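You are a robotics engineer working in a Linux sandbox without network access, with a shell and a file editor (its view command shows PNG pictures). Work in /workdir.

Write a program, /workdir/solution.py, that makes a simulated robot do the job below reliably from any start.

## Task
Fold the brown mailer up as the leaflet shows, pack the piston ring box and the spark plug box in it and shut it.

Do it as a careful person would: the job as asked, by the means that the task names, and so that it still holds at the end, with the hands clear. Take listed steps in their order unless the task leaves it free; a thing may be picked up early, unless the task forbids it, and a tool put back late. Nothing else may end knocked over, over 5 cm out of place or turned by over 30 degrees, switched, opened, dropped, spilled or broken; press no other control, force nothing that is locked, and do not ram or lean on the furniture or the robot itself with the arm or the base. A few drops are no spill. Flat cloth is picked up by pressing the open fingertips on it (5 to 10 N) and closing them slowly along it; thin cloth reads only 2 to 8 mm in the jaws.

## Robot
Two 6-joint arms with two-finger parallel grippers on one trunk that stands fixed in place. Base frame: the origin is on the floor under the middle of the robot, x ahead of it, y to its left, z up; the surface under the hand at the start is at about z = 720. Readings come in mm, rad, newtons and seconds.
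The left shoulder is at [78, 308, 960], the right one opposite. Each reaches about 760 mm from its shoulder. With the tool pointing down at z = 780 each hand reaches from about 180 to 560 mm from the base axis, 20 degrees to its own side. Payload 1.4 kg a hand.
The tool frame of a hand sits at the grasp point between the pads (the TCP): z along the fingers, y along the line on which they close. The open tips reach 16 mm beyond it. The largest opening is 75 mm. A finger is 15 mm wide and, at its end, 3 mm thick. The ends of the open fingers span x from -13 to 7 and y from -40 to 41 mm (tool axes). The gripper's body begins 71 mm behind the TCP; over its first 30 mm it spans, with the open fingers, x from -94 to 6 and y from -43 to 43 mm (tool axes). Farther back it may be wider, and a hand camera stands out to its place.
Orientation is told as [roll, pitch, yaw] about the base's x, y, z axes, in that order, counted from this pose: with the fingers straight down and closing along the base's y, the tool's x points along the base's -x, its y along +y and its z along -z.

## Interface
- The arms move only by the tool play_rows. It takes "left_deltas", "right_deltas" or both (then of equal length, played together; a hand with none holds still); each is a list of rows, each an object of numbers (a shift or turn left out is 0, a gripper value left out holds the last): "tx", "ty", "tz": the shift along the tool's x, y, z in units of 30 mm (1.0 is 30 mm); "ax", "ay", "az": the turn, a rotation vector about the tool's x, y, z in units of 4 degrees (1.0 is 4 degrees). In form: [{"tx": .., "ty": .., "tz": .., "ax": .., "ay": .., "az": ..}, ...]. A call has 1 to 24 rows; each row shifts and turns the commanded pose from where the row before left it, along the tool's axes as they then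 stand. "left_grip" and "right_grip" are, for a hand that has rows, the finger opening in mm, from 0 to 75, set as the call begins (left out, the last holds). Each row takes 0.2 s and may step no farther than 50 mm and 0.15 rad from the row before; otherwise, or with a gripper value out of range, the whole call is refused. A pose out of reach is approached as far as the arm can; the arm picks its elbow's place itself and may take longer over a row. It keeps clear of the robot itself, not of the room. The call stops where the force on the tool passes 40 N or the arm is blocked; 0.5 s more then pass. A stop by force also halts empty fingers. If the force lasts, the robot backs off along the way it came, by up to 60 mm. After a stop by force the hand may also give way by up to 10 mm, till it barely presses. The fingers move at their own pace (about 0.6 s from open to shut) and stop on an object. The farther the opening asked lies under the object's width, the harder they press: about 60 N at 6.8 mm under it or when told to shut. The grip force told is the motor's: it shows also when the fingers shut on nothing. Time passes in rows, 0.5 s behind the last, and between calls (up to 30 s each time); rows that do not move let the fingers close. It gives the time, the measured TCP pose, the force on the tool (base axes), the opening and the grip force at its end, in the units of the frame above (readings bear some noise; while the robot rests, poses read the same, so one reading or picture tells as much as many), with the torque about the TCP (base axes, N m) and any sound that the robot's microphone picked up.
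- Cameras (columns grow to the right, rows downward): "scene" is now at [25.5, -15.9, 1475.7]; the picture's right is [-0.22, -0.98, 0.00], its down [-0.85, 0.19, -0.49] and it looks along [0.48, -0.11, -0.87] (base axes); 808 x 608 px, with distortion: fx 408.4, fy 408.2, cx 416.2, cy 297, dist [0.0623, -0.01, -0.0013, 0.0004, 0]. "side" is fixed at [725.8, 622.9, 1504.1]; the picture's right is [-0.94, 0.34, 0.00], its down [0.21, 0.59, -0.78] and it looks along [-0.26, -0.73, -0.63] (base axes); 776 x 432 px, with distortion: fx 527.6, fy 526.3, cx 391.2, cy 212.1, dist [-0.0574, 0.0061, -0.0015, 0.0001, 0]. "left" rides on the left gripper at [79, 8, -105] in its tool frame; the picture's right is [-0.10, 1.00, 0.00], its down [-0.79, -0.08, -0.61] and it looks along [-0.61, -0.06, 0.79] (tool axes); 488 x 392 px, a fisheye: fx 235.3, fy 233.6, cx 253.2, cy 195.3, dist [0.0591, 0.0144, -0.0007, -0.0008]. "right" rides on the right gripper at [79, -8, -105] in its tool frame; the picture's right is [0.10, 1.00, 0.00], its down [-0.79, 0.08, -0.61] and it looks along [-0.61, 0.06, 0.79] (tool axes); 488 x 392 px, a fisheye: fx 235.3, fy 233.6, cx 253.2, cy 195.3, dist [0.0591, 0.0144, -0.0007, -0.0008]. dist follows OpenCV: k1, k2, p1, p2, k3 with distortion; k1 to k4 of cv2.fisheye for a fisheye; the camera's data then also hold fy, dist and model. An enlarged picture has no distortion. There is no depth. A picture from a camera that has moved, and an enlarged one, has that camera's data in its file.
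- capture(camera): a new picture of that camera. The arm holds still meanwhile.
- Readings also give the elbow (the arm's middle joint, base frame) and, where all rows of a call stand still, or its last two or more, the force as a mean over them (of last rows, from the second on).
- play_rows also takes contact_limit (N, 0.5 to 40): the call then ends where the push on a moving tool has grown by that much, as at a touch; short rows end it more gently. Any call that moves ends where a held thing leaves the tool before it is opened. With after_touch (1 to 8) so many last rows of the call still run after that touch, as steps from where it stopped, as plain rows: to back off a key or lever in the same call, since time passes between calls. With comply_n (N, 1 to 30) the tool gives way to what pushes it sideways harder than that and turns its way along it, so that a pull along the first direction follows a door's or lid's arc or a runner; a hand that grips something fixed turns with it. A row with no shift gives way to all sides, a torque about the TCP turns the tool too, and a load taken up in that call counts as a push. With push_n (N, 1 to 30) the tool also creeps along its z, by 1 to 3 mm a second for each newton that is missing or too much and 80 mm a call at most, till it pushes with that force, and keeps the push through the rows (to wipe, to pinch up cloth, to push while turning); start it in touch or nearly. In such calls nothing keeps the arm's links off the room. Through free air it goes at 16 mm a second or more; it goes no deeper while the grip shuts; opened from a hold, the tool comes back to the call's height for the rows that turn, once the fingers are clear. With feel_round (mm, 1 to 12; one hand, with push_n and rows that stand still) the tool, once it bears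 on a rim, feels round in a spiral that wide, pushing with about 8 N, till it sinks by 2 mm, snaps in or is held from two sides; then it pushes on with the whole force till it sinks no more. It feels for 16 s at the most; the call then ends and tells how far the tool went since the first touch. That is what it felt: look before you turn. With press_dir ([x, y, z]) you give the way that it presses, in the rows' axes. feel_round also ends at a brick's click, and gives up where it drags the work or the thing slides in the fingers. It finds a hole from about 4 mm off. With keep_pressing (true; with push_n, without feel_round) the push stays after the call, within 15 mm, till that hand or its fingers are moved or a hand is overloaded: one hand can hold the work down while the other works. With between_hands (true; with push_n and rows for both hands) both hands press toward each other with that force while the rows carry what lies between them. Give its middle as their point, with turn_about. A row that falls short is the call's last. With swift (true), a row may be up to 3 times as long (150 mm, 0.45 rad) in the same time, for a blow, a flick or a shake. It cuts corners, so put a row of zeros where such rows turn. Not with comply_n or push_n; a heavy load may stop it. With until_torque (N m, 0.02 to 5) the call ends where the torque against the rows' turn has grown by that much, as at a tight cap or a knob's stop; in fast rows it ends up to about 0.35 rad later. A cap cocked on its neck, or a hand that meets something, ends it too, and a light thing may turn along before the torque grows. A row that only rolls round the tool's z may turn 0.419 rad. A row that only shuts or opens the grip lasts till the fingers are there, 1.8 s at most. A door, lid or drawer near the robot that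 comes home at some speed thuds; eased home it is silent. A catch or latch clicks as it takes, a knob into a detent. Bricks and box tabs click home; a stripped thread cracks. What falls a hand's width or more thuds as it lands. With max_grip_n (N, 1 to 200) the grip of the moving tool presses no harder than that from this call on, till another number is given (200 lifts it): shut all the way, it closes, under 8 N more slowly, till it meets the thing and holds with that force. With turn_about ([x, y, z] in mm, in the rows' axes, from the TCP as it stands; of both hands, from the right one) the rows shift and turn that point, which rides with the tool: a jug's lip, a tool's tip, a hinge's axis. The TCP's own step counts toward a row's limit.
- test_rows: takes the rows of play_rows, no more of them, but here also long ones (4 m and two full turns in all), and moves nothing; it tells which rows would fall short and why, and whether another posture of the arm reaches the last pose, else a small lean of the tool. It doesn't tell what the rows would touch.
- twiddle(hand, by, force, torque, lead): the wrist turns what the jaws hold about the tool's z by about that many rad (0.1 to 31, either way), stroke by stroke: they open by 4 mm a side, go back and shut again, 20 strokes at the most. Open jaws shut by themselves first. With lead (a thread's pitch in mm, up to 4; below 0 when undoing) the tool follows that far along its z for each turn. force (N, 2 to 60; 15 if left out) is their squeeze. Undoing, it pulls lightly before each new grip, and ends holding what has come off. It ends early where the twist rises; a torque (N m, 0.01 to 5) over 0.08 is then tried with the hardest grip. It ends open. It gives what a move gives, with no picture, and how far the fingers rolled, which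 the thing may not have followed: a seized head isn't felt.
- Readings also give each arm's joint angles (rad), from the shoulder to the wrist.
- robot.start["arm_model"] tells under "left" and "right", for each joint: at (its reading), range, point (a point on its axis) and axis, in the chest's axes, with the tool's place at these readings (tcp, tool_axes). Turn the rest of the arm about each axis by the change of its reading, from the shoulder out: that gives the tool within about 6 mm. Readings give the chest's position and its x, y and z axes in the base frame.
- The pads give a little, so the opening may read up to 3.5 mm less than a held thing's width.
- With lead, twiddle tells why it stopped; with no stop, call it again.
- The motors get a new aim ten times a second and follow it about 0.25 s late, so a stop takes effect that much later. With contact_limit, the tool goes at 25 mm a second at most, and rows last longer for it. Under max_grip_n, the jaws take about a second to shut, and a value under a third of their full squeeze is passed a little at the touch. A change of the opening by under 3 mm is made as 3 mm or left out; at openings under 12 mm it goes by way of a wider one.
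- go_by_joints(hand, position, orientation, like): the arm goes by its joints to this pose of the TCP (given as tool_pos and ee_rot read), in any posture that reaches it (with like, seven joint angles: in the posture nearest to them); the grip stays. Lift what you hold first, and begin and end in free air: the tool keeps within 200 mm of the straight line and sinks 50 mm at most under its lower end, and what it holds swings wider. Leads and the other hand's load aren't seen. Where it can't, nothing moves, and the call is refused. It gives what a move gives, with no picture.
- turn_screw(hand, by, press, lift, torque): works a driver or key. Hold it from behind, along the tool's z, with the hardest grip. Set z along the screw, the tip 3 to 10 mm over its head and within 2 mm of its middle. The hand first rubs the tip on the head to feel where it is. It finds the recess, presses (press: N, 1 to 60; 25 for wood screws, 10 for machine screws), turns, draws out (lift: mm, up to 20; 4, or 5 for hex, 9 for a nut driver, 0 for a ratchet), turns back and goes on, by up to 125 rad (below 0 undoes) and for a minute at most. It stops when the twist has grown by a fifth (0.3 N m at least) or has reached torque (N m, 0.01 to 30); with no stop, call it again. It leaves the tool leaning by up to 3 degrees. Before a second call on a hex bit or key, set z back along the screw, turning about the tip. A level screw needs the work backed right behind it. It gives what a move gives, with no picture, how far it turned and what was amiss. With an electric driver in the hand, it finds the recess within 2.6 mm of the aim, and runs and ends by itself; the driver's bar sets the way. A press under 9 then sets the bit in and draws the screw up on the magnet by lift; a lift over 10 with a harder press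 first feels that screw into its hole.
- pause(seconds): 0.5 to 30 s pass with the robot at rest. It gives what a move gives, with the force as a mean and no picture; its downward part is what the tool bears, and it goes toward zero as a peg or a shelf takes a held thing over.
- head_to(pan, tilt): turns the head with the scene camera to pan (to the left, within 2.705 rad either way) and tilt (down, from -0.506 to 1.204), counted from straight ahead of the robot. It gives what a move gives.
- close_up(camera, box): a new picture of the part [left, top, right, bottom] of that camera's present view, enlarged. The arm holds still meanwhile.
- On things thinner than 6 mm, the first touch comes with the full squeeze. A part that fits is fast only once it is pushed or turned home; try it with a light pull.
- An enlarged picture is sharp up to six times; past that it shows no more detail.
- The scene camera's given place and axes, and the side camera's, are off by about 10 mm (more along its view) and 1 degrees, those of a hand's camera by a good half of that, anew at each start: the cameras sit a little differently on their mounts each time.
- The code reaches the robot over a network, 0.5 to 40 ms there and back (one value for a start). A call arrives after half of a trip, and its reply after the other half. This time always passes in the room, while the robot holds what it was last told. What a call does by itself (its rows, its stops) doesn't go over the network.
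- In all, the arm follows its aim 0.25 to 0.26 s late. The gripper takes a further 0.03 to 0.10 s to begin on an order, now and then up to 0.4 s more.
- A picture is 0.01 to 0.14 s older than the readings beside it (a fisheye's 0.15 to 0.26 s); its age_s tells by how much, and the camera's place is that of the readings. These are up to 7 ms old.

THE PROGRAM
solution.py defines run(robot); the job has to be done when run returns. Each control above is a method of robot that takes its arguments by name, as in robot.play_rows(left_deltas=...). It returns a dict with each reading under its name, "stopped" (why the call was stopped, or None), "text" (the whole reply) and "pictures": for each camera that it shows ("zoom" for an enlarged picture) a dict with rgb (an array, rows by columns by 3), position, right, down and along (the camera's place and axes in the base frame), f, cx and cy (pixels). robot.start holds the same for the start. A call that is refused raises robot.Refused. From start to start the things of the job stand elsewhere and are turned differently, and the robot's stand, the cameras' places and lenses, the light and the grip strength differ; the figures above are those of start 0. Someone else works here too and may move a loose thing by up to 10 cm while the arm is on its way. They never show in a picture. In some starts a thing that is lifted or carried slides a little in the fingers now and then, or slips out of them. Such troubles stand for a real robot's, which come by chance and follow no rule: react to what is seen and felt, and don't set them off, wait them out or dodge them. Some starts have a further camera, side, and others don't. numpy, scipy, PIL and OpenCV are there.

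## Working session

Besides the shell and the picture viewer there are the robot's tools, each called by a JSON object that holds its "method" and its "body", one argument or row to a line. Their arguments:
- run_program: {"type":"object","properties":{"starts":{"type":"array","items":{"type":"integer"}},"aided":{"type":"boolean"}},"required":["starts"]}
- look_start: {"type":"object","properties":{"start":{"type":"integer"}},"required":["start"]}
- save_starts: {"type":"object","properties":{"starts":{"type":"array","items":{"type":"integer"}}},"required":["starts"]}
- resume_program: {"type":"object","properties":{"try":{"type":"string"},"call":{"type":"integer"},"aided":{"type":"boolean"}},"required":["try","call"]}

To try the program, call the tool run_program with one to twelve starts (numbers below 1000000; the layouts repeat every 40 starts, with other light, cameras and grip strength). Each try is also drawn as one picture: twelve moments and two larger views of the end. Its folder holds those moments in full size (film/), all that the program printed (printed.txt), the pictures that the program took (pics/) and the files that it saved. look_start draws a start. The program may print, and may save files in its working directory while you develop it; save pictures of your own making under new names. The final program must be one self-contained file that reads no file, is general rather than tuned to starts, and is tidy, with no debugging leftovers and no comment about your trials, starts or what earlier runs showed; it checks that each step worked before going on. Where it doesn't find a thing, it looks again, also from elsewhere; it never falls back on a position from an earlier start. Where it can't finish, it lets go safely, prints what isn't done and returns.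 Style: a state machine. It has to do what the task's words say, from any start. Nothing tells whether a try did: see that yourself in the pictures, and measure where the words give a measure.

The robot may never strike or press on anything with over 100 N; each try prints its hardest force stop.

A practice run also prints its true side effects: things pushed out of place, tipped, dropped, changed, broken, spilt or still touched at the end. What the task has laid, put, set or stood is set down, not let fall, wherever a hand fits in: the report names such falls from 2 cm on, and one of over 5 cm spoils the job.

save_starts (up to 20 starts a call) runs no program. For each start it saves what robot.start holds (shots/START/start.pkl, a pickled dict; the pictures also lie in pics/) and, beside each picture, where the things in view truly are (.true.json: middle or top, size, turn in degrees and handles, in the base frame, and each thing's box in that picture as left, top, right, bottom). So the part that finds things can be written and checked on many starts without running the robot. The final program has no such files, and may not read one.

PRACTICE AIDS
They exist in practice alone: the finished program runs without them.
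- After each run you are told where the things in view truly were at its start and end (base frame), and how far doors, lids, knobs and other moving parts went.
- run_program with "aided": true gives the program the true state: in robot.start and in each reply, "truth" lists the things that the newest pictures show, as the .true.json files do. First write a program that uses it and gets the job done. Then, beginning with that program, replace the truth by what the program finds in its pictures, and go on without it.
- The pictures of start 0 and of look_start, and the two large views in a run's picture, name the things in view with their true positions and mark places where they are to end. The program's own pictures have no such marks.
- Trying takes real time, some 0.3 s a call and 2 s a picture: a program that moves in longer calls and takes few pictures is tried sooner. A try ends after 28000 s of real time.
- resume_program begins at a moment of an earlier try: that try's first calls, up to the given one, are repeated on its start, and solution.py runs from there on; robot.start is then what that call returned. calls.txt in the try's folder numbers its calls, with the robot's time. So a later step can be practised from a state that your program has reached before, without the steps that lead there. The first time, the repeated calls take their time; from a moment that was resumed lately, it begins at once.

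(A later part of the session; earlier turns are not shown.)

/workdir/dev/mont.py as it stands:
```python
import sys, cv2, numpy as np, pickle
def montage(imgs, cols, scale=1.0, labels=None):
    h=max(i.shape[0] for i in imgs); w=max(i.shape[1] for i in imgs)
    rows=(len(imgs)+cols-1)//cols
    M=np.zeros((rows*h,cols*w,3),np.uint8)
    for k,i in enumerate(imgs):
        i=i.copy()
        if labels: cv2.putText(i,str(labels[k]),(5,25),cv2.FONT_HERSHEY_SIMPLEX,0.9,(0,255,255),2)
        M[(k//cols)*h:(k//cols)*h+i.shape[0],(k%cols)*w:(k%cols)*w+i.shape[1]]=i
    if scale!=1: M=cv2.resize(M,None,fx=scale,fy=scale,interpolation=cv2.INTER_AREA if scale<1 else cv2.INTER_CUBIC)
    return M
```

```bash
cd /workdir; cat src/p3_sight.py
```

```text
# ------------------------------------------------------------------ pictures

@dataclass
class Camera:
    """A pinhole (enlarged pictures) or a fisheye (the hands' own pictures)."""
    picture: dict
    position: np.ndarray
    axes: np.ndarray

    @classmethod
    def of(cls, picture):
        return cls(picture, vec(*picture["position"]), np.transpose([picture[key] for key in ("right", "down", "along")]))

    def carried(self, shift, turned):
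        return Camera(self.picture, turned @ self.position + shift, turned @ self.axes)

    def seen_from(self, origin, axes):
        return self.carried(-axes.T @ origin, axes.T)

    def adjusted(self, change):
        return Camera(self.picture, self.position + change[:3], about(change[3:], 1) @ self.axes)

    def project(self, points):
        lens, local = self.picture, (points - self.position) @ self.axes
        if lens.get("model") == "fisheye":
            radius = np.linalg.norm(local[..., :2], axis=-1) + 1e-9
            angle = np.arctan2(radius, local[..., 2])
            scale = angle * np.polyval([*lens["dist"][::-1], 1], angle ** 2) / radius
        else:
            scale = 1 / np.maximum(local[..., 2], 1)
        return local[..., :2] * scale[..., None] * (lens["f"], lens.get("fy", lens["f"])) + (lens["cx"], lens["cy"])

    def sees(self, points):
        pixels, size = self.project(points), vec(*self.picture["rgb"].shape[1::-1])
        return (abs(pixels - size / 2) < size / 2 - 5).all(-1) & (unit(points - self.position) @ self.axes[:, 2] > 0.42)

    def across(self, points, tangents, outward):
        """For points of edges: their pixels, the edges' normals there, and how a shift moves them along those."""
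        pixels = self.project(points)
        slopes = np.stack([self.project(points + 0.1 * axis) - pixels for axis in (X, Y, Z)], -1) * 10
        normals = unit(np.einsum("nij,nj->ni", slopes, tangents)[:, ::-1] * (1, -1))
        gains = np.einsum("ni,nij->nj", normals, slopes)
        signs = np.sign((gains * outward).sum(1))[:, None]
        return pixels, normals * signs, gains * signs


def sample(image, pixels):
    if not pixels.size:
        return np.zeros(pixels.shape[:-1] + image.shape[2:], np.float32)
    return cv2.remap(image, pixels.astype(np.float32), None, cv2.INTER_LINEAR, borderMode=cv2.BORDER_REPLICATE)


def profiles(image, pixels, normals, offsets):
    return sample(image, pixels[:, None] + normals[:, None] * offsets[:, None])


def smooth(picture):
    return cv2.GaussianBlur(picture["rgb"].astype(np.float32), (0, 0), 0.7)


def colour_cast(picture):
    """What grey looks like to a camera; most of the room is grey."""
    pixels = smooth(picture)[::4, ::4].reshape(-1, 3)
    pixels = pixels[pixels.min(1) > np.percentile(pixels.min(1), 55)]
    return np.median(pixels / pixels.mean(1, keepdims=True), axis=0).astype(np.float32)


def best_offsets(strengths, slopes, offsets, spreads):
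    """Along each normal the likeliest edge: where its slope is steepest, and its strength."""
    rows, last = np.arange(len(strengths)), len(offsets) - 2
    best = np.clip((strengths * np.exp(-0.5 * (offsets / spreads[:, None]) ** 2)).argmax(1), 1, last)
    found = strengths[rows, best]
    for _ in range(4):
        best = np.clip(best + np.argmax([slopes[rows, best + step] for step in (-1, 0, 1)], axis=0) - 1, 1, last)
    before, peak, after = (slopes[rows, best + step] for step in (-1, 0, 1))
    misses = offsets[best] + 0.25 * np.clip((before - after) / np.minimum(before - 2 * peak + after, -1e-6), -2, 2)
    return misses, np.maximum(found, strengths[rows, best])


def robust_step(jacobian, misses, weights, scales, prior, away):
    """The change that best explains the misses, given a prior `away` from here; and its information matrix."""
    change = np.zeros(len(away))
    for grace in (3, 1.7, 1, 1):
        trust = weights / scales ** 2 / (1 + ((misses - jacobian @ change) / (grace * scales)) ** 2) ** 2
        information = jacobian.T @ (jacobian * trust[:, None]) + prior
        change = np.linalg.solve(information, jacobian.T @ (trust * misses) + prior @ away)
    return change, information


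def finger_outline():
    """Points and tangents of the open fingers' outline as their own camera sees it, and its outward side."""
    outline = np.array([(6, 22.6, -48), (6, 15.1, -30), (6, 7.55, -12), (6, 4.66, 4), (6, 2.57, 15.5), (6, 0, 15.5),
                        (-5.5, 0, 15.5), (-19, 0, 0), (-28.8, 0, -15), (-38.8, 0, -30), (-45.8, 0, -40)]) + 38.2 * Y
    points = np.vstack([start + (end - start) * (np.arange(count)[:, None] + 0.5) / count
                        for start, end, count in zip(outline, outline[1:], (6, 6, 6, 5, 2, 3, 6, 6, 6, 3))])
    tangents = np.repeat(unit(np.diff(outline, axis=0)), (6, 6, 6, 5, 2, 3, 6, 6, 6, 3), axis=0)
    return np.vstack([points, points * (1, -1, 1)]), np.vstack([tangents, tangents * (-1, 1, -1)])


def fit_mount(camera):
    """Corrects a hand camera's place in its tool's frame by the dark outline of the open fingers."""
    points, tangents = finger_outline()
    grey, change = smooth(camera.picture).mean(2), np.zeros(6)
    for spread in (16, 12, 7, 4, 3, 3):
        now = camera.adjusted(change)
        pixels, normals, gains = now.across(points, tangents, np.cross(points - now.position, tangents))
        offsets = np.arange(-spread, spread + 0.1, 0.5)
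        rises = profiles(grey, pixels, normals, offsets + 1) - profiles(grey, pixels, normals, offsets - 1)
        misses, rises = best_offsets(rises, rises, offsets, np.full(len(points), spread))
        jacobian = -np.c_[gains, np.radians(np.cross(points - now.position, gains))]
        prior = np.diag(np.repeat([4.0, 0.45], 3) ** -2)
        change += robust_step(jacobian, misses, (rises > 10) / 3, max(0.7, spread / 4), prior, -change)[0]
    return camera.adjusted(change), np.mean((abs(misses) < 0.7) & (rises > 10))


# ------------------------------------------------------------------ seeing the mailer

def blank_edges():
    """Points along the cuts and folds: their panel, their place and outward normal, and the panel beyond a fold."""
    found = []
    loops = [(index, panel.outline, 1) for index, panel in enumerate(PANELS.values())] + [(0, slot, -1) for slot in SLOTS]
    for index, outline, facing in loops:
        ends = np.roll(outline, -1, 0)
        winding = facing * np.sign((outline * ends[:, ::-1] * (1, -1)).sum())
        for start, end in zip(outline, ends):
            count = max(1, int(np.linalg.norm(end - start) / 4.5))
            normal = winding * unit(end - start)[::-1] * (1, -1)
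            for point in start + (end - start) * (np.arange(count)[:, None] + 0.5) / count:
                beyond = panel_at(point + normal)
                if beyond < 0 and not ("inner" in NAMES[index] and abs(point[1]) < 12):
                    found += [(index, *point, face * CARD / 2, *normal, 0, -1) for face in (1, -1)]
                elif beyond >= 0 and PANELS[NAMES[beyond]].parent == NAMES[index]:
                    found.append((index, *point, 0, *normal, 0, beyond))
    found = np.array(found)
    return found[:, 0].astype(int), found[:, 1:4], found[:, 4:7], found[:, 7].astype(int)


EDGE_PANELS, EDGE_POINTS, EDGE_NORMALS, EDGE_BEYOND = blank_edges()


def lineage(name):
    return [name, *lineage(PANELS[name].parent)] if name else []


CARRIES = np.array([[hinge in lineage(name) for hinge in NAMES[1:]] for name in NAMES])

# The unknowns: the head camera's error, the mailer's place and hinges, and the arms' lasting and passing errors.
HEAD, PLACE, HINGES = slice(0, 6), slice(6, 9), slice(9, 25)
ZEROS = {"left": slice(25, 31), "right": slice(31, 37)}
SLACK = {"left": slice(37, 43), "right": slice(43, 49)}
SLACK_SPREAD = vec(0.25, 0.3, 0.35, 0.45, 0.45, 0.55)


def hinge_index(name):
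    return HINGES.start + NAMES.index(name) - 1


def mailer_of(state):
    x, y, yaw = state[PLACE]
    return Mailer(vec(x, y, BENCH), yaw, dict(zip(NAMES[1:], state[HINGES])))


def arm_error(state, name):
    return np.radians(state[ZEROS[name]] + state[SLACK[name]])


class Shape:
    """The mailer's panels in the base frame."""

    def __init__(self, mailer):
        frames = panel_frames(mailer.angles).values()
        self.axes = mailer.axes @ np.array([axes for axes, _ in frames])
        self.origins = mailer.to_base(np.array([shift for _, shift in frames]))

    def hits(self, eye, points):
        """For each panel and point, how far beyond the point the ray from the eye meets the panel."""
        start = np.einsum("ki,kij->kj", eye - self.origins, self.axes)[:, None]
        rays = unit(points - eye) @ self.axes
        lengths = -start[..., 2] / (rays[..., 2] + 1e-9)
        met = panel_at(start[..., :2] + lengths[..., None] * rays[..., :2]) == np.arange(len(NAMES))[:, None]
        return np.where(met & (lengths > 0), lengths - np.linalg.norm(points - eye, axis=1), np.inf)


def screened(eye, points, balls):
    """Which points are hidden by a ball."""
    rays, centres = unit(points - eye), balls[:, :3] - eye
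    along = np.clip(rays @ centres.T, 0, np.linalg.norm(points - eye, axis=1)[:, None])
    return ((centres ** 2).sum(1) - 2 * along * (rays @ centres.T) + along ** 2 < balls[:, 3] ** 2).any(1)


@dataclass
class Edges:
    """Points where a picture should show an edge of the card."""
    panels: np.ndarray
    points: np.ndarray
    pixels: np.ndarray
    normals: np.ndarray
    gains: np.ndarray
    free: np.ndarray        # no card lies behind the edge
    dark: np.ndarray        # beyond the edge comes a gap or the dark flutes of a cut
    weights: np.ndarray


class View:
    """One picture, from the head (without `arm`) or from a hand, and what the robot hides in it."""

    def __init__(self, camera, cast, balls, arm=None):
        self.given, self.balls, self.arm = camera, balls, arm
        self.joints = arm and arm.joints() - arm.offset
        self.colours = smooth(camera.picture) / cast
        self.tones = np.dstack([np.maximum(self.colours[..., 0] - self.colours[..., 2], 0), self.colours[..., 0]])

    def camera(self, state):
        if not self.arm:
            return self.given.adjusted(state[HEAD])
        return self.given.carried(*links(self.arm.name, self.joints + arm_error(state, self.arm.name))[:2])

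    def edges(self, state, among=slice(None)):
        camera, shape = self.camera(state), Shape(mailer_of(state))
        panels, flat, beyond = EDGE_PANELS[among], EDGE_POINTS[among], EDGE_BEYOND[among]
        axes = shape.axes[panels]
        points = np.einsum("nij,nj->ni", axes, flat) + shape.origins[panels]
        normals, onward = (np.einsum("nij,nj->ni", shape.axes[owners], EDGE_NORMALS[among]) for owners in (panels, beyond))
        faces, tangents = axes[..., 2] * np.sign(flat[:, 2:]), np.cross(normals, axes[..., 2])
        to_eye = unit(camera.position - points)
        sideways = unit(np.cross(tangents, to_eye))

        def dot(first, second):
            return (first * second).sum(1)

        fold, face_seen, cut_seen = beyond >= 0, dot(faces, to_eye) > 0, dot(normals, to_eye) > 0
        outward = sideways * np.sign(dot(sideways, np.where((face_seen | fold)[:, None], normals, -faces)))[:, None]
        points = points + outward * fold[:, None] * CARD / 2
        band = abs(dot(faces, outward)) * CARD * cut_seen
        keep = np.flatnonzero(np.where(fold, dot(onward, outward) < -0.05, face_seen | cut_seen) & camera.sees(points)
                              & (abs(dot(tangents, to_eye)) < 0.97))
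        own = np.arange(len(NAMES))[:, None]
        own = (own == panels[keep]) | (own == beyond[keep])
        inner = shape.hits(camera.position, (points - 2.5 * outward)[keep])
        outer = shape.hits(camera.position, (points + 2.0 * outward)[keep])
        near, far = (np.isinf(shape.hits(camera.position, (points + (by + band)[:, None] * outward)[keep]).min(0)) for by in (1, 6))
        pixels, normals, gains = camera.across(points[keep], tangents[keep], outward[keep])
        scale = np.linalg.norm(gains, axis=1)
        free, dark = near & far, near | ((band[keep] * scale > 1.2) & (abs(EDGE_NORMALS[among][keep, 1]) > 0.6))
        good = (np.isfinite(inner.min(0)) & (np.where(own, np.inf, np.minimum(inner, outer)).min(0) > -2)
                & (dark | (face_seen | fold)[keep]) & ~screened(camera.position, points[keep], self.balls))
        weights = np.clip(scale * np.sqrt(1 - dot(tangents, to_eye)[keep] ** 2), 0, 1) * (0.3 + 0.4 * dark + 0.3 * free)
        pixels = pixels + 0.6 * normals * free[:, None]
        return Edges(*(values[good] for values in (panels[keep], points[keep], pixels, normals, gains, free, dark, weights)))

    def strengths(self, edges, reach):
        """How much the picture looks like each edge at offsets along its normal; about 1 where it does."""
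        offsets = np.arange(-np.ceil(reach) - 3, np.ceil(reach) + 3.1, 0.5)
        along = edges.normals[:, ::-1] * (1.5, -1.5)
        both = sum(profiles(self.tones, edges.pixels + by * along, edges.normals, offsets) for by in (-1, 0, 1)) / 3
        free = edges.free[:, None]
        tone = np.where(free, both[..., 0], both[..., 1])
        level, drops = np.maximum(tone[:, :-12], tone[:, 2:-10]) + 8, tone[:, 4:-8] - tone[:, 8:-4]
        drops = np.where(edges.dark[:, None], np.maximum(drops, 0), abs(drops))
        bare = np.clip(1.8 - 3 * tone[:, 12:] / level, 0, 1)
        on_card = np.clip(8 * both[:, :-12, 0] / (both[:, :-12, 1] + 10) - 0.7, 0, 1)
        return drops / level * np.where(free, 2.2 * bare, 3.5) * on_card, drops, offsets[6:-6]

    def agreement(self, edges, reach=1):
        return np.minimum(self.strengths(edges, reach)[0].max(1), 1)

    def score(self, state, among=slice(None), reach=1):
        edges = self.edges(state, among)
        return edges.weights @ (self.agreement(edges, reach) - 0.4)

    def jacobian(self, state, edges):
        """How far each unknown moves each edge along its normal in the picture."""
        def turning(axes, pivots):
            return np.radians(np.einsum("nki,ki->nk", np.cross(edges.points[:, None] - pivots, edges.gains[:, None]), axes))

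        mailer, jacobian = mailer_of(state), np.zeros((len(edges.points), len(state)))
        shape, hinges = Shape(mailer), list(PANELS.values())[1:]
        axes, pivots = (np.einsum("kij,kj->ki", shape.axes[1:], [getattr(hinge, key) for hinge in hinges]) for key in ("axis", "pivot"))
        jacobian[:, HINGES] = turning(axes, pivots + shape.origins[1:]) * CARRIES[edges.panels]
        jacobian[:, PLACE] = np.c_[edges.gains[:, :2], turning(Z[None], mailer.centre[None])]
        if self.arm:
            name = self.arm.name
            pivots, axes = links(name, self.joints + arm_error(state, name))[2:]
            jacobian[:, ZEROS[name]] = jacobian[:, SLACK[name]] = -turning(axes, pivots)
        else:
            jacobian[:, HEAD] = -np.c_[edges.gains, turning(np.eye(3), np.tile(self.camera(state).position, (3, 1)))]
        return jacobian


class Belief:
    """A Kalman filter over the unknowns, corrected by the mailer's edges in pictures."""

    def __init__(self):
        self.state = np.zeros(49)
        zeros = vec(1.2, 1.2, 1.5, 2.5, 2.5, 2.5)
        spreads = np.r_[np.full(3, 7), np.full(3, 0.7), np.full(3, 10), np.full(16, 0.5), zeros, zeros, SLACK_SPREAD, SLACK_SPREAD]
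        self.covariance = np.diag(spreads ** 2)

    def spread(self, index):
        return np.sqrt(self.covariance.diagonal()[index])

    def expect(self, index, value, spread):
        """Forgets what was known of some unknowns."""
        self.state[index] = value
        self.covariance[index] = self.covariance[:, index] = 0
        self.loosen(index, spread)

    def loosen(self, index, spread):
        index = np.arange(len(self.state))[index]
        self.covariance[index, index] += np.square(spread)

    def refine(self, view, state, doubts):
        """Draws the model's edges to the picture's, searching as far as the shares `doubts` of the prior allow."""
        prior = np.linalg.inv(self.covariance)
        for doubt in doubts:
            edges = view.edges(state)
            jacobian = view.jacobian(state, edges)
            spreads = np.clip(doubt * np.sqrt(((jacobian @ self.covariance) * jacobian).sum(1)), 1.5, 20)
            misses, strengths = best_offsets(*view.strengths(edges, 2 * spreads.max(initial=1)), spreads)
            weights = edges.weights * np.clip(2 * strengths - 0.5, 0, 1) * (abs(misses) < 2.5 * spreads) / 6
            change, information = robust_step(jacobian, misses, weights, spreads / 2, prior, self.state - state)
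            state = state + change
        return state, information

    def scan(self, view, state):
        """Tries each doubtful hinge through its range, from the floor outward."""
        state = state.copy()
        for column, name in enumerate(NAMES[1:]):
            index, among = hinge_index(name), CARRIES[EDGE_PANELS, column] | (EDGE_BEYOND == column + 1)
            spread = self.spread(index)
            if spread < 3:
                continue
            lever = np.hypot(*np.ptp(EDGE_POINTS[among, :2] * abs(np.cross(PANELS[name].axis, Z))[:2], axis=0))
            angles = self.state[index] + steps(-3 * spread, 3 * spread, 150 / lever)
            merits = []
            for state[index] in angles:
                merits.append(view.score(state, among, 2) / 2 - 0.5 * ((state[index] - self.state[index]) / spread) ** 2)
            state[index] = angles[np.argmax(merits)]
        return state

    def fit(self, view, state=None):
        """The best explanation of a picture, its information matrix, and the share of the edges that agree."""
        def merit(found):
            away = found[0] - self.state
            return view.score(found[0]) / 2 - 0.5 * away @ np.linalg.solve(self.covariance, away)

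        best = self.refine(view, self.state if state is None else state, (1.5, 1, 0.6, 0.3, 0.1, 0, 0))
        for _ in range(2):
            scanned = self.scan(view, best[0])
            if abs(scanned - best[0]).max() < 3:
                break
            best = max(best, self.refine(view, scanned, (0.2, 0.1, 0, 0)), key=merit)
        edges = view.edges(best[0])
        return *best, edges.weights @ (view.agreement(edges) > 0.5) / (edges.weights.sum() + 10)

    def accept(self, state, information):
        self.state, self.covariance = state, np.linalg.inv(information)

    def search(self, view):
        """Looks for the mailer, folded as believed, all over the bench; the best places first."""
        camera, cell = view.camera(self.state), 4
        grid = bench_grid(cell)
        red, green, blue = np.moveaxis(sample(view.colours, camera.project(grid)), -1, 0)
        brown = (red - blue) / (red + green + blue + 25)
        known = camera.sees(grid) & ~screened(camera.position, grid.reshape(-1, 3), view.balls).reshape(brown.shape)
        card = (np.clip((brown - 0.075) * 30, -1, 1) * known).astype(np.float32)
        patch = np.stack(np.meshgrid(*[np.arange(-300, 301, cell)] * 2, 0), -1)[:, :, 0]
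        believed, found = mailer_of(self.state), []
        for yaw in range(-180, 180, 5):
            shape = Shape(replace(believed, yaw=yaw))
            inner = np.isfinite(shape.hits(camera.position, (patch + believed.centre).reshape(-1, 3)).min(0))
            inner = inner.reshape(patch.shape[:2]).astype(np.float32)
            matches = cv2.filter2D(card, -1, 2 * inner - cv2.dilate(inner, np.ones((11, 11))), borderType=cv2.BORDER_CONSTANT)
            found.append((matches.max(), *grid.reshape(-1, 3)[matches.argmax(), :2], yaw))
        return [vec(*place[1:]) for place in sorted(found, reverse=True)[:3]]


# ------------------------------------------------------------------ seeing the boxes and the bench

def cuboid_edges():
    """For the twelve edges of a unit cube: five points on each, and the normals of the two faces that meet there."""
    normals = np.array([(first * np.eye(3)[axis - 1], second * np.eye(3)[axis - 2], np.eye(3)[axis])
                        for axis, first, second in product(range(3), (1, -1), (1, -1))])
    points = (normals[:, None, 0] + normals[:, None, 1]) / 2 + normals[:, None, 2] * np.linspace(-0.4, 0.4, 5)[:, None]
    return points, normals[:, :2]


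CUBE_POINTS, CUBE_FACES = cuboid_edges()


def tint(colours, parcel):
    """How surely colours are a box's own, from 0 to 1."""
    red, green, blue = np.moveaxis(colours / (colours.sum(-1, keepdims=True) + 25), -1, 0)
    return np.clip((green - red - 0.03) * 20 if parcel.green else (np.minimum(red, green) - blue - 0.13) * 15, 0, 1)


def parcel_scores(view, camera, parcel, places, width):
    """How well a box's outline fits the picture at each place (x, y, yaw), looking `width` pixels to both sides."""
    centres, axes = np.c_[places[:, :2], np.full(len(places), parcel.centre[2])], Rotation.from_euler("z", places[:, 2:], True).as_matrix()
    points = np.einsum("hij,epj->hepi", axes, CUBE_POINTS * parcel.size) + centres[:, None, None]
    faces = (np.einsum("hij,efj,hei->hef", axes, CUBE_FACES, camera.position - points[:, :, 2]) > 0).sum(2)[..., None]
    pixels = camera.project(points)
    normals = unit(pixels[:, :, 3:4] - pixels[:, :, 1:2])[..., ::-1] * (1, -1)
    normals = normals * np.sign(((pixels - camera.project(centres)[:, None, None]) * normals).sum(-1, keepdims=True))
    inner, outer = (sample(view.colours, (pixels + by * normals).reshape(len(places), -1, 2)).reshape(*pixels.shape[:3], 3)
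                    for by in (-width, width))
    contrast = np.tanh(np.linalg.norm(inner - outer, axis=-1) / (0.4 * np.maximum(inner, outer).sum(-1) + 20) * 2)
    seen = ~screened(camera.position, points[:, :, 2].reshape(-1, 3), view.balls).reshape(faces.shape) & camera.sees(points)
    lengths = np.linalg.norm(pixels[:, :, 4] - pixels[:, :, 0], axis=-1)[..., None] * (faces > 0)
    fits = np.where(faces == 1, contrast + tint(inner, parcel) - 1.5 * tint(outer, parcel), 0.6 * contrast)
    return (fits * seen * lengths).sum((1, 2)) / (5 * lengths.sum((1, 2)))


def fit_parcel(view, camera, parcel, reach):
    """The box at the best place within `reach` of where it is believed to be, and how well it fits there."""
    place = vec(*parcel.centre[:2], parcel.yaw)
    scale = camera.picture["f"] / np.linalg.norm(parcel.centre - camera.position)
    for span, step, swing, notch in ((reach, 4, 90, 10), (4, 1.5, 10, 3.5), (1.5, 0.5, 3, 1)):
        shifts = steps(-span, span, step)
        places = place + np.array(list(product(shifts, shifts, steps(-swing, swing, notch))))
        scores = parcel_scores(view, camera, parcel, places, max(1.3, 0.8 * step * scale))
        place = places[scores.argmax()]
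    return replace(parcel, centre=vec(*place[:2], parcel.centre[2]), yaw=place[2]), scores.max()


def bench_grid(cell, height=0.0):
    return np.stack(np.meshgrid(np.arange(-150, 1050, cell), np.arange(-800, 600, cell), BENCH + height), -1)[:, :, 0]


def search_parcel(view, camera, parcel):
    """The best fit of a box among the patches of its colour on the bench."""
    grid = bench_grid(2, parcel.size[2] / 2)
    own = (tint(sample(view.colours, camera.project(grid)), parcel) > 0.5) & camera.sees(grid) & (grid[..., 0] < 900)
    count, _, sizes, middles = cv2.connectedComponentsWithStats(cv2.dilate(own.astype(np.uint8), np.ones((5, 5))))
    patches = sorted(range(1, count), key=lambda patch: -sizes[patch, cv2.CC_STAT_AREA])[:4]
    fits = [fit_parcel(view, camera, replace(parcel, centre=grid[int(middles[patch, 1]), int(middles[patch, 0])]), 28)
            for patch in patches if sizes[patch, cv2.CC_STAT_AREA] > 60]
    return max(fits, key=lambda fit: fit[1], default=(parcel, 0))


def find_bench_edge(view, camera, on_bench):
    """The bench's front edge as (inward normal, offset): the innermost long line before the things on the bench."""
    light, lines = np.log(view.colours.sum(2) + 20), []
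    for angle in np.arange(-65, 20, 0.5):
        normal, along = heading(angle), heading(angle + 90)
        nearest = (on_bench @ normal).min()
        offsets = np.arange(nearest - 300, nearest - 10, 2.0)
        points = offsets[:, None, None] * normal + (on_bench[0] @ along + np.arange(-700, 700, 12))[:, None] * along + BENCH * Z
        seen = camera.sees(points) & (points[..., 0] > 225)
        profile = sample(light, camera.project(points))
        rises = np.clip((profile[4:] - profile[:-4]) / 0.15, -1, 1) * seen[2:-2]
        scores = rises.sum(1) / (seen[2:-2].sum(1) + 15)
        lines.append((scores.max(), normal, offsets[2:-2][np.flatnonzero(scores >= scores.max() - 0.3 * abs(scores.max()))[-1]] - 2))
    return max(lines, key=lambda line: line[0])
```

```bash
cd /workdir; cat dev/wrap.py; cat dev/see.py; ls runs/077_start9 | head -60; head -c 6000 runs/077_start9/trace.txt
```

```text
import sys,os,pickle,glob,time,types,json
sys.path.insert(0,'/workdir/dev')
import lab as OLD
np.set_printoptions(precision=1,suppress=True,linewidth=200)
LONG={v:k for k,v in OLD.SHORT.items()}
class Tap:
    "counts calls, keeps truth, saves pictures with their context"
    def __init__(s,robot,n=0): s.r=robot; s.Refused=robot.Refused; s.start=robot.start; s.n=n; s.fresh={}; s.job=None; s.last=robot.start
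    def __getattr__(s,name):
        def f(**kw):
            s.n+=1; r=getattr(s.r,name)(**kw)
            for l in r['text'].split('\n'):
                if any(w in l for w in('sound','heard','out of reach','click','thud')): print(f'   [{s.n}] TEXT',l[:200])
            if r.get('stopped'): print(f'   [{s.n}] STOP',r['stopped'])
            if 'left_tool_pos' in r: s.last=r
            if name=='play_rows' and s.job:
              for a in [a for a in s.job.arms.values() if a.name+'_deltas' in kw]:
                a.read(r); A=s.job.mailer.axes if s.job.mailer else np.eye(3); o=s.job.mailer.centre if s.job.mailer else 0
                with open('log.txt','a') as fh: print(f"[{s.n}] {a.name[0]} n{len(kw[a.name+'_deltas'])} goal",(a.goal.point-o)@A,'ff',a.goal.force@A,'miss',a.miss()@A,'rot',np.degrees(turn_vector(a.goal.axes@a.spot().axes.T))@A,'F',np.array(r[a.name+'_ft_force'])@A,'g',a.gap,r[a.name+'_grip_force'],'| lead',np.degrees(a.lead),'lack',np.degrees(a.wanted-a.joints()),file=fh)
            if r.get('pictures') and name in('capture','close_up'):
                s.fresh={t['name']:t for t in r.get('truth',[])}
                for k,c in r['pictures'].items():
                    j=s.job; c=dict(c); c['rgb']=cv2.imencode('.png',c['rgb'])[1]
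                    with open('data.pkl','ab') as fh: pickle.dump(dict(n=s.n,name=name,kw=kw,pic=c,truth=s.fresh,state=j.state,job=freeze(j)),fh)
            return r
        return f
class P(pickle.Pickler):
    def persistent_id(s,o):
        if isinstance(o,Tap): return 'tap'
        if isinstance(o,type) and globals().get(o.__name__) is o and o.__module__==Tap.__module__: return 'C'+o.__name__
def freeze(o):
    import io,copyreg
    def enc(x,memo):
        if id(x) in memo: return memo[id(x)]
        if isinstance(x,Tap): return None
        if type(x).__module__==Tap.__module__:
            d=memo[id(x)]={'__class':type(x).__name__}; d.update({k:enc(v,memo) for k,v in vars(x).items()}); return d
        if type(x) is dict: return {k:(np.zeros(v.shape[:2]+(0,),np.uint8) if k=='rgb' else enc(v,memo)) for k,v in x.items()}
        if type(x) in(list,tuple): return type(x)(enc(v,memo) for v in x)
        return x
    return pickle.dumps(enc(o,{}))
def thaw(b):
    def dec(x,memo):
        if id(x) in memo: return memo[id(x)]
        if type(x) is dict and '__class' in x:
            o=memo[id(x)]=object.__new__(globals()[x['__class']]); o.__dict__.update({k:dec(v,memo) for k,v in x.items() if k!='__class'}); return o
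        if type(x) is dict: return {k:dec(v,memo) for k,v in x.items()}
        if type(x) in(list,tuple): return type(x)(dec(v,memo) for v in x)
        return x
    return dec(pickle.loads(b),{})
def angles_text(A): return ' '.join(f"{OLD.SHORT[k]}={v:.0f}" for k,v in A.items() if abs(v)>1.5)
def overlay(view,state,k=1.0):
    im=cv2.resize((255*(view.given.picture['rgb'][...,::-1]/255.)**.7).astype(np.uint8),None,fx=k,fy=k,interpolation=cv2.INTER_CUBIC)
    e=view.edges(state); a=view.agreement(e)
    for u,f,g,dk in zip(e.pixels,e.free,a,e.dark): cv2.circle(im,tuple(((u+.5)*k*8-4).astype(int)),10 if dk else 6,((0,255,0) if f else (255,255,0)) if g>.5 else ((0,0,255) if f else (255,0,255)),-1,cv2.LINE_AA,3)
    return im
def truth_text(s,compare=False):
    T=s.robot.fresh; m=T.get('brown mailer'); A={k:T['brown mailer '+k]['now'] for k in NAMES[1:] if 'brown mailer '+k in T}; B=s.mailer.angles
    t=f"box {m['centre'][0]:.0f},{m['centre'][1]:.0f},{m['centre'][2]-721:.0f} {m['yaw']:.0f} t{m['tilt']} | " if m else ''
    if not T: return f"est {s.mailer.centre[0]:.0f},{s.mailer.centre[1]:.0f} {s.mailer.yaw:.0f} | "+angles_text(B)
    for k in ('piston ring box','spark plug box'):
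        if m and k in T and np.linalg.norm(np.subtract(T[k]['centre'],m['centre']))<160: t+=f"{k[:5]} {(np.subtract(T[k]['centre'],(*m['centre'][:2],720))@about(Z,m['yaw']))} {wrapped(T[k]['yaw']-m['yaw']-90,180):.0f} | "
    if A.get('left inner wall',0)>90 and A.get('right inner wall',0)>90: A={k:v for k,v in A.items() if k.split()[-1] in('lid','wing','flap') or k in('front wall','back wall')}
    return t+' '.join(f"{OLD.SHORT[k]}={v:.0f}"+(f"[{B[k]:.0f}]" if compare and abs(B[k]-v)>(1.5 if k in('back wall','front wall') else 5) else '') for k,v in A.items() if abs(v)>2.5 or compare and abs(B[k]-v)>5)
def explain(s,view,needed=GOOD_SHARE,orig=Watcher.explain,fit=Belief.fit):
    got=[]; Belief.fit=lambda b,v:got.append(fit(b,v)) or got[0]; a=view.arm
    def tip(st): tcp,ax=links(a.name,view.joints+arm_error(st,a.name))[:2]; return mailer_of(st).from_base(tcp+ax@TIP)
    old=s.belief.state.copy()
    if a: old[SLACK[a.name]]=np.degrees(a.offset)-old[ZEROS[a.name]]
    ok=orig(s,view,needed); Belief.fit=fit; st,_,share=got[0]
    cv2.imwrite(f"v{s.robot.n:03d}_{s.state}_{a.name if a else 'scene'}.jpg",overlay(view,st,1.5 if a else 1))
    if a:
        t=f"[{s.robot.n}] sight {a.name[0]} {share:.2f} corr {tip(st)-tip(old)}"
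        if not ok or abs(tip(st)-tip(old)).max()>7: print(t)
        else: print(t,file=open('log.txt','a'))
    else: print(f"[{s.robot.n}] LOOK {share:.2f}",truth_text(s,True) if s.mailer else '')
    return ok
Watcher.explain=explain
def peek(s,tag='',side=False):
    if OPTS['mode']!='aid': return
    if side and not hasattr(s,'sidecam'): s.sidecam={k:v for k,v in s.call('capture',camera='side')['pictures']['side'].items() if k!='rgb'}
    if side:
        u=OLD.project(s.sidecam,s.mailer.to_base(vec(0,0,50)))[0]; h=60; im=s.call('close_up',camera='side',box=[int(u[0]-h*1.33),int(u[1]-h),int(u[0]+h*1.33),int(u[1]+h)])['pictures']['zoom']['rgb']
    else: im=s.head_view(s.mailer.to_base(vec(0,10,40)),150).given.picture['rgb']
    cv2.imwrite(f"v{s.robot.n:03d}_{tag}_peek.jpg",im[...,::-1]); print(f'[{s.robot.n}] peek {tag}',truth_text(s))
Job.peek=peek
def tell(s,arm,tag=''):
    m=s.mailer; print(f'   [{s.robot.n}] {tag} {arm.name[0]} goal',m.from_base(arm.goal.point),'miss',arm.miss()@m.axes,'F',np.array(s.robot.last[arm.name+'_ft_force'])@m.axes,'gap',arm.gap,s.robot.last.get(arm.name+'_grip_force'))
Job.tell=tell
exec(open('/workdir/dev/exp.py').read())
def patch(job):
    for p,b in zip(job.parcels,(-19,34)): p.berth=b
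    job.clicks=getattr(job,'clicks',0); job.stage=getattr(job,'stage',job.state if job.state in STAGES else STAGES[0])
    for a in job.arms.values():
        if not hasattr(a,'slack'): a.slack=BACKLASH*np.clip(a.lead/PLAY,-1,1)
def run(robot):
    import builtins
    def quiet(*a,file=None):
        t=' '.join(map(str,a))
        if file: return builtins.print(t,file=file)
        with open('trace.txt','a') as f: builtins.print(t,file=f)
        if OPTS.get('quiet') is None or t.startswith(('Setback','Not done','The ')): builtins.print(f'[{tap.n}] '*t.startswith('Setback')+t)
    globals().update(print=quiet,PATIENCE=int(OPTS.get('patience',0)))
    if OPTS['src']:
        src=glob.glob(f"/workdir/runs/{OPTS['src']}*")[0]; job=thaw(pickle.load(open(src+'/state.pkl','rb'))[OPTS['call']]); tap=job.robot=Tap(robot,OPTS['call']); patch(job)
        if OPTS['state']: job.state=OPTS['state']
        if 'target' in OPTS: x,y,a=eval(OPTS['target']); job.target=Mailer(vec(x,y,720),a)
    else:
        tap=Tap(robot); job=Job(tap)
    tap.job=job; hist={}; step=type(job).step
    def logged(s):
        hist[tap.n]=freeze(s); pickle.dump(hist,open('state.pkl','wb'))
        stamp=f"{time.strftime('%H:%M:%S')} t={tap.last['clock']:.0f} cpu={time.process_time():.0f}"
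        if s.state==OPTS.get('stop'): print(f'== [{tap.n}] stop before',s.state,stamp); raise SystemExit
        if s.state=='park' and tap.n<40: print('edge',bearing(s.edge[0]).round(1),round(s.edge[1]),'target',s.target.centre,[(p.centre.round(),round(p.yaw)) for p in s.parcels])
        print(f'== [{tap.n}]',s.state,stamp); return step(s)
    type(job).step=logged
    try: job.run()
    except SystemExit: pass
    builtins.print('END',tap.n,job.state,time.strftime('%H:%M:%S'),f'cpu={time.process_time():.0f}')
Job.note=lambda s,*a:print(f'   [{s.robot.n}]',*a)
import sys,glob,os; sys.path.insert(0,'/workdir/dev')
from mont import *
run=sorted(glob.glob('/workdir/runs/*'))[-1] if sys.argv[1]=='last' else glob.glob(f'/workdir/runs/{sys.argv[1]}*')[0]
pat=sys.argv[2] if len(sys.argv)>2 else ''
F=[f for f in sorted(glob.glob(run+'/v*.jpg')) if any(p in os.path.basename(f) for p in pat.split(','))]
if len(sys.argv)>4: F=eval('F['+sys.argv[4]+']')
cols=int(sys.argv[3]) if len(sys.argv)>3 else 3
imgs=[cv2.imread(f) for f in F]
imgs=[cv2.resize(i,(640,int(640*i.shape[0]/i.shape[1])),interpolation=cv2.INTER_AREA) for i in imgs]
imgs=[(255*(i/255.)**0.7).astype(np.uint8) for i in imgs]
M=montage(imgs,cols,1,[os.path.basename(f)[1:-4] for f in F])
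k=min(1,1600/M.shape[1],1300/M.shape[0])
cv2.imwrite('/workdir/view/a.png',cv2.resize(M,None,fx=k,fy=k,interpolation=cv2.INTER_AREA)); print(run,len(F))
calls.txt
data.pkl
film
film.png
log.txt
pics
printed.txt
solution.py
state.pkl
trace.txt
v005_find_scene.jpg
v006_find_scene.jpg
v008_find_left.jpg
v010_find_left.jpg
v013_find_right.jpg
v015_find_right.jpg
v022_park_left.jpg
v040_park_left.jpg
v056_drag_left.jpg
v058_drag_right.jpg
v067_drag_scene.jpg
v068_drag_scene.jpg
v070_drag_left.jpg
v072_drag_right.jpg
v081_drag_scene.jpg
v082_drag_scene.jpg
v085_back_wall_right.jpg
v089_back_wall_left.jpg
v098_back_wall_scene.jpg
v100_back_wall_left.jpg
v115_recover_scene.jpg
v120_back_wall_right.jpg
v124_back_wall_left.jpg
== [0] find 16:29:46 t=0 cpu=1
[5] LOOK 0.92 box 330,-179,0 -109 t0 | 
[6] LOOK 0.96 box 330,-179,0 -109 t0 | 
[8] sight l 0.88 corr [ 6.5  2.6 11.9]
[13] sight r 0.89 corr [-5.6  6.4  8.1]
edge -45.0 199 target [405. -20. 720.] [(array([538.,  18., 728.]), -4), (array([621., -59., 730.]), -37)]
== [20] park 16:30:35 t=30 cpu=8
   [22] parcel from hand 1.24 [-1.8  0.5  0. ] 0.0
   [29] gripped l goal [-254.1  135.6    7. ] miss [-0.6 -0.5  1.2] F [-0.9 -2.   1.2] gap 54.0 12.6
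   [40] parcel from hand 1.26 [-2.7  3.2  0. ] 1.0
   [45] gripped l goal [-206.4  240.9    8.7] miss [-0.2  0.9  1.5] F [-0.5  0.   0.3] gap 23.7 10.9
== [54] drag 16:31:47 t=88 cpu=13
[67] LOOK 0.94 box 403,-46,1 -89 t0 | 
[68] LOOK 0.97 box 403,-46,1 -89 t0 | 
[81] LOOK 0.94 box 408,-30,1 -90 t0 | 
[82] LOOK 0.97 box 408,-30,1 -90 t0 | 
== [82] back_wall 16:33:27 t=147 cpu=24
   [87] pin r goal [0.  5.  2.8] miss [ 0.3  1.8 -0.9] F [ 0.7 -1.5 24.9] gap 0.0 40.3
[98] LOOK 0.95 box 408,-30,0 -90 t0 | lbe=11
   [106] STOP stopped in row 2 (left hand): the held thing left the tool; the commanded pose is now the measured one
Setback in back_wall: stopped in row 2 (left hand): the held thing left the tool; the commanded pose is now the measured one
== [106] recover 16:34:26 t=186 cpu=26
[115] LOOK 0.96 box 406,-29,1 -90 t0 | 
== [117] park 16:34:50 t=202 cpu=28
== [117] drag 16:34:50 t=202 cpu=28
== [117] back_wall 16:34:50 t=202 cpu=28
   [122] pin r goal [-0.   5.   2.8] miss [-0.7  3.1 -0.7] F [ 0.2 -1.7 23.4] gap 0.0 39.9
   [127] STOP stopped in row 2 (left hand): the held thing left the tool; the commanded pose is now the measured one
Setback in back_wall: stopped in row 2 (left hand): the held thing left the tool; the commanded pose is now the measured one
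Not done: back wall, front wall, left ears, right ears, right side, left side, pack, tuck flap, first wing, second wing, shut
```

```bash
cd /workdir; grep -E "^\[(8[3-9]|9[0-9]|10[0-9]|12[0-9])\]" runs/077_start9/log.txt | cut -c1-190; python3 dev/see.py 077_start9 back_wall,recover 3
```

```text
[83] l n12 goal [-215.  -20.  150.] ff [0. 0. 0.] miss [-2.2  0.2  0.7] rot [ 0.1  0.5 -0.1] F [-0.2 -0.8  0. ] g 0.0 39.8 | lead [ 0.4  0.8 -0.6 -0.6 -0.4  0.8] lack [-0.1 -0.  -0.1  0.2  0
[84] r n16 goal [10.2 -0.9 24.9] ff [0. 0. 0.] miss [-2.2  2.3  2.4] rot [0.4 0.3 0.1] F [ 0.7 -1.1  0.7] g 0.0 39.4 | lead [ 0.4  0.8  0.6 -0.6 -0.4 -0.8] lack [ 0.  -0.1 -0.4 -0.  -0.  -0.
[85] sight r 0.92 corr [ 0.8 -0.7 -1.4]
[86] r n2 goal [0.  5.  9.8] ff [0. 0. 0.] miss [-1.2  1.4  0.1] rot [ 0.1 -0.1 -0.3] F [ 2.4 -1.5  0.4] g 0.0 39.9 | lead [ 0.4  0.8 -0.6 -0.6  0.4  0.8] lack [ 0.1  0.2 -0.5  0.1  0.3  0.3
[87] r n8 goal [0.  5.  2.8] ff [  0.   0. -20.] miss [ 0.3  1.8 -0.9] rot [ 0.4  0.3 -0. ] F [ 0.7 -1.5 24.9] g 0.0 40.3 | lead [ 0.4  0.8  0.1 -0.6  0.4  0.8] lack [-0.2  0.1  0.2 -0.8 -0.
[88] l n10 goal [-132.9   75.    30. ] ff [0. 0. 0.] miss [-0.8 -0.4 -1. ] rot [-0.2  0.1 -0. ] F [-1.9 -4.2  0.7] g 40.0 0.0 | lead [ 0.4  0.8 -0.6 -0.6 -0.4  0.8] lack [-0.1  0.2 -0.1  0.1
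[89] sight l 0.91 corr [-0.1  1.2  1. ]
[90] l n2 goal [-132.9   75.     7. ] ff [0. 0. 0.] miss [-0.3  3.3  0.7] rot [ 0.5 -0.1 -0.1] F [-1.6 -3.2  1.3] g 40.0 0.1 | lead [ 0.4  0.8  0.6 -0.6 -0.4  0.6] lack [-0.1  0.1 -0.4 -0.2 
[91] l n1 goal [-132.9   75.     7. ] ff [0. 0. 0.] miss [ 1.2 -2.8 -0.7] rot [-0.4  0.2  0.7] F [-0.5 -3.5  1. ] g 40.0 0.1 | lead [-0.3  0.8 -0.5 -0.8 -0.4 -0.7] lack [ 0.2 -0.1  0.4 -0.  
[92] l n1 goal [-132.9   75.     7. ] ff [0. 0. 0.] miss [-0.1 -0.6  0. ] rot [ 0.   0.  -0.1] F [-0.4  0.9 -0.5] g 40.0 0.1 | lead [-0.5  0.8 -0.5 -0.8 -0.4 -0.8] lack [ 0.  -0.2  0.4 -0.2 
[93] l n1 goal [-132.9   75.     7. ] ff [0. 0. 0.] miss [0.7 0.5 2.5] rot [-0.   0.3 -0.2] F [ 0.2  1.9 -0.7] g 40.0 0.0 | lead [-0.5 -0.7  0.5 -0.8 -0.4 -0.8] lack [ 0.2  0.1 -0.9  0.9  0.
[94] l n3 goal [-132.9   75.     0. ] ff [ 0.  0. -4.] miss [ 1.3  1.4 -2. ] rot [ 0.   0.1 -0.1] F [-1.  -1.5  6.1] g 40.0 0.1 | lead [-0.4  0.8  0.6 -0.6 -0.4 -0.8] lack [ 0.1  0.7 -1.   0
[95] l n6 goal [-128.4   75.     0. ] ff [ 3.6  0.  -1. ] miss [-1.5  2.   0. ] rot [ 0.5  0.1 -0.2] F [-4.5  0.2  1.2] g 40.3 1.7 | lead [ 0.4  0.8 -0.6  0.6 -0.2  0.8] lack [-0.1 -0.1  0.1
[96] l n8 goal [-116.6   75.5   30.8] ff [ 3.2 -0.  -1.8] miss [2.6 3.4 6.6] rot [ 0.5 -0.6 -0.3] F [-2.5  1.6 -0.5] g 40.3 1.3 | lead [ 0.4 -0.6 -0.6  0.6  0.4  0.8] lack [-0.  -0.3 -1.1  0
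[97] l n4 goal [-134.6   75.5   30.8] ff [0. 0. 0.] miss [1.3 1.9 1.6] rot [ 0.1 -0.2 -0.1] F [ 1.7  4.1 -1. ] g 40.0 0.1 | lead [-0.4 -0.8  0.6 -0.6 -0.4 -0.8] lack [ 0.   0.3 -1.   0.5 -0.
[99] l n12 goal [-150.   79.   22.] ff [0. 0. 0.] miss [ 0.6 -0.6 -1.8] rot [ 0.  -0.2 -0.2] F [ 0.3 -0.7  1.1] g 30.0 0.2 | lead [-0.4  0.8 -0.6 -0.6 -0.4 -0.8] lack [ 0.1  0.3 -0.  -0.2 -0
[100] sight l 0.85 corr [0.3 0.1 1.2]
[101] l n2 goal [-136.    79.     4.5] ff [0. 0. 0.] miss [-0.9  0.6 -2.9] rot [-0.2  0.1  0. ] F [-0.8  1.   0.5] g 30.0 0.1 | lead [ 0.4  0.8  0.6 -0.6  0.4  0.8] lack [-0.1  0.6 -0.6  0.3
[102] l n1 goal [-136.    79.     4.5] ff [0. 0. 0.] miss [-0.3  2.9  1.2] rot [-0.1  0.   0.5] F [-0.2 -2.4  0.2] g 30.0 0.1 | lead [ 0.4  1.4 -0.5  0.5  0.4 -0.7] lack [-0.1 -0.  -0.2 -0.4
[103] l n1 goal [-136.    79.     4.5] ff [0. 0. 0.] miss [-0.8  1.7  1.6] rot [-0.   0.   0.1] F [ 0.5 -1.4  1.4] g 30.0 0.1 | lead [ 0.4  1.4 -1.2  0.5  0.4 -1.1] lack [-0.1 -0.  -0.5  0.5
[104] l n1 goal [-136.    79.     4.5] ff [0. 0. 0.] miss [ 1.3 -2.3  0.1] rot [-0.1  0.  -0.1] F [-0.7 -2.6  0.7] g 30.0 0.1 | lead [-0.3  1.4 -1.7  0.5  0.4 -1.2] lack [ 0.2 -0.4  0.9 -0.6
[105] l n6 goal [-104.2   79.    15.6] ff [0. 0. 0.] miss [0.9 3.  1.6] rot [ 0.4  0.1 -0.2] F [-1.3 -0.2 -0.8] g 30.0 0.4 | lead [ 0.4 -0.8 -0.6  0.6  0.4 -0.5] lack [ 0.1  0.1 -0.9  0.6  0
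[106] l n2 goal [-104.2   79.    15.6] ff [0. 0. 0.] miss [1.5 2.  0.3] rot [ 0.5 -0.3  0.1] F [-0.  -0.8 -0.2] g 2.2 51.6 | lead [ 0.4 -0.8 -0.6  0.6  0.4 -0.5] lack [ 0.1  0.   0.  -0.9 -0
[107] l n2 goal [-104.3   77.9   17.1] ff [0. 0. 0.] miss [ 0.1 -0.1  0. ] rot [ 0. -0. -0.] F [-0.  -0.1 -0.2] g 22.2 0.1 | lead [0. 0. 0. 0. 0. 0.] lack [ 0. -0.  0. -0.  0.  0.]
[108] l n9 goal [-166.9   78.3   58.4] ff [0. 0. 0.] miss [1.5 2.4 3.9] rot [ 0.4 -0.5 -0. ] F [ 0.6  0.4 -1.3] g 22.2 0.1 | lead [-0.4 -0.8 -0.6  0.6 -0.4 -0.8] lack [ 0.1 -0.1 -0.5  0.1 -0
[109] r n2 goal [-4.7  3.7  3.4] ff [0. 0. 0.] miss [ 0.8 -7.5 -2.8] rot [-1.6 -0.3  0.2] F [0.  1.3 1.4] g 20.0 0.1 | lead [0. 0. 0. 0. 0. 0.] lack [ 0.2  0.   0.1  1.2 -0.7  0.3]
[120] sight r 0.92 corr [ 0.9 -0.7 -1.3]
[121] r n2 goal [-0.   5.   9.8] ff [0. 0. 0.] miss [-1.1  1.5 -0.6] rot [ 0.2  0.3 -0.2] F [ 1.7 -2.4  0.9] g 0.0 40.2 | lead [ 0.4  0.8 -0.6 -0.6  0.4  0.8] lack [-0.   0.2 -0.  -0.6 -0.  
[122] r n8 goal [-0.   5.   2.8] ff [  0.   0. -20.] miss [-0.7  3.1 -0.7] rot [ 0.5  0.2 -0.1] F [ 0.2 -1.7 23.4] g 0.0 39.9 | lead [ 0.4  0.8  0.1 -0.6  0.4  0.8] lack [-0.1  0.3 -0.2 -0.6
[123] l n12 goal [-150.   79.   22.] ff [0. 0. 0.] miss [ 1.4 -0.7  0.2] rot [ 0.  -0.4 -0.1] F [ 0.7 -3.1  0.3] g 30.0 0.0 | lead [-0.4  0.8 -0.6 -0.6 -0.4  0.8] lack [ 0.1  0.   0.2 -0.3 -
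[124] sight l 0.86 corr [ 0.7 -0.1  1.7]
[125] l n2 goal [-136.    79.     4.5] ff [0. 0. 0.] miss [1.  0.5 0. ] rot [-0.1 -0.   0.1] F [-0.7  1.   0.1] g 30.0 0.0 | lead [ 0.4  0.8  0.6 -0.6  0.4  0.8] lack [ 0.1  0.1 -0.1 -0.2 -0
[126] l n6 goal [-104.2   79.    15.6] ff [0. 0. 0.] miss [0.7 3.3 1.8] rot [ 0.7 -0.   0.2] F [ 0.3 -1.7  0.5] g 30.0 0.1 | lead [ 0.4 -0.8 -0.6  0.6  0.4 -0.3] lack [ 0.  -0.3  0.  -0.8  0
[127] l n2 goal [-104.2   79.    15.6] ff [0. 0. 0.] miss [0.6 2.3 0.7] rot [ 0.9  0.2 -0.1] F [ 1.3 -0.2  0.2] g 2.2 52.6 | lead [ 0.4 -0.8 -0.6  0.6  0.4 -0.3] lack [ 0.1 -0.2  0.  -0.6  0
[128] l n2 goal [-103.4   77.5   16.8] ff [0. 0. 0.] miss [ 0.3 -0.1  0. ] rot [-0.  0. -0.] F [-0.6  1.  -0.5] g 22.2 0.0 | lead [0. 0. 0. 0. 0. 0.] lack [ 0.  -0.   0.  -0.1  0.   0.1]
[129] l n9 goal [-166.4   78.1   57.5] ff [0. 0. 0.] miss [0.6 2.4 4. ] rot [ 0.6 -0.4 -0. ] F [-0.  -0.1 -0.3] g 22.2 0.0 | lead [-0.4 -0.8 -0.6  0.6 -0.4 -0.8] lack [-0.  -0.3 -0.2 -0.1 -0
/workdir/runs/077_start9 7
```

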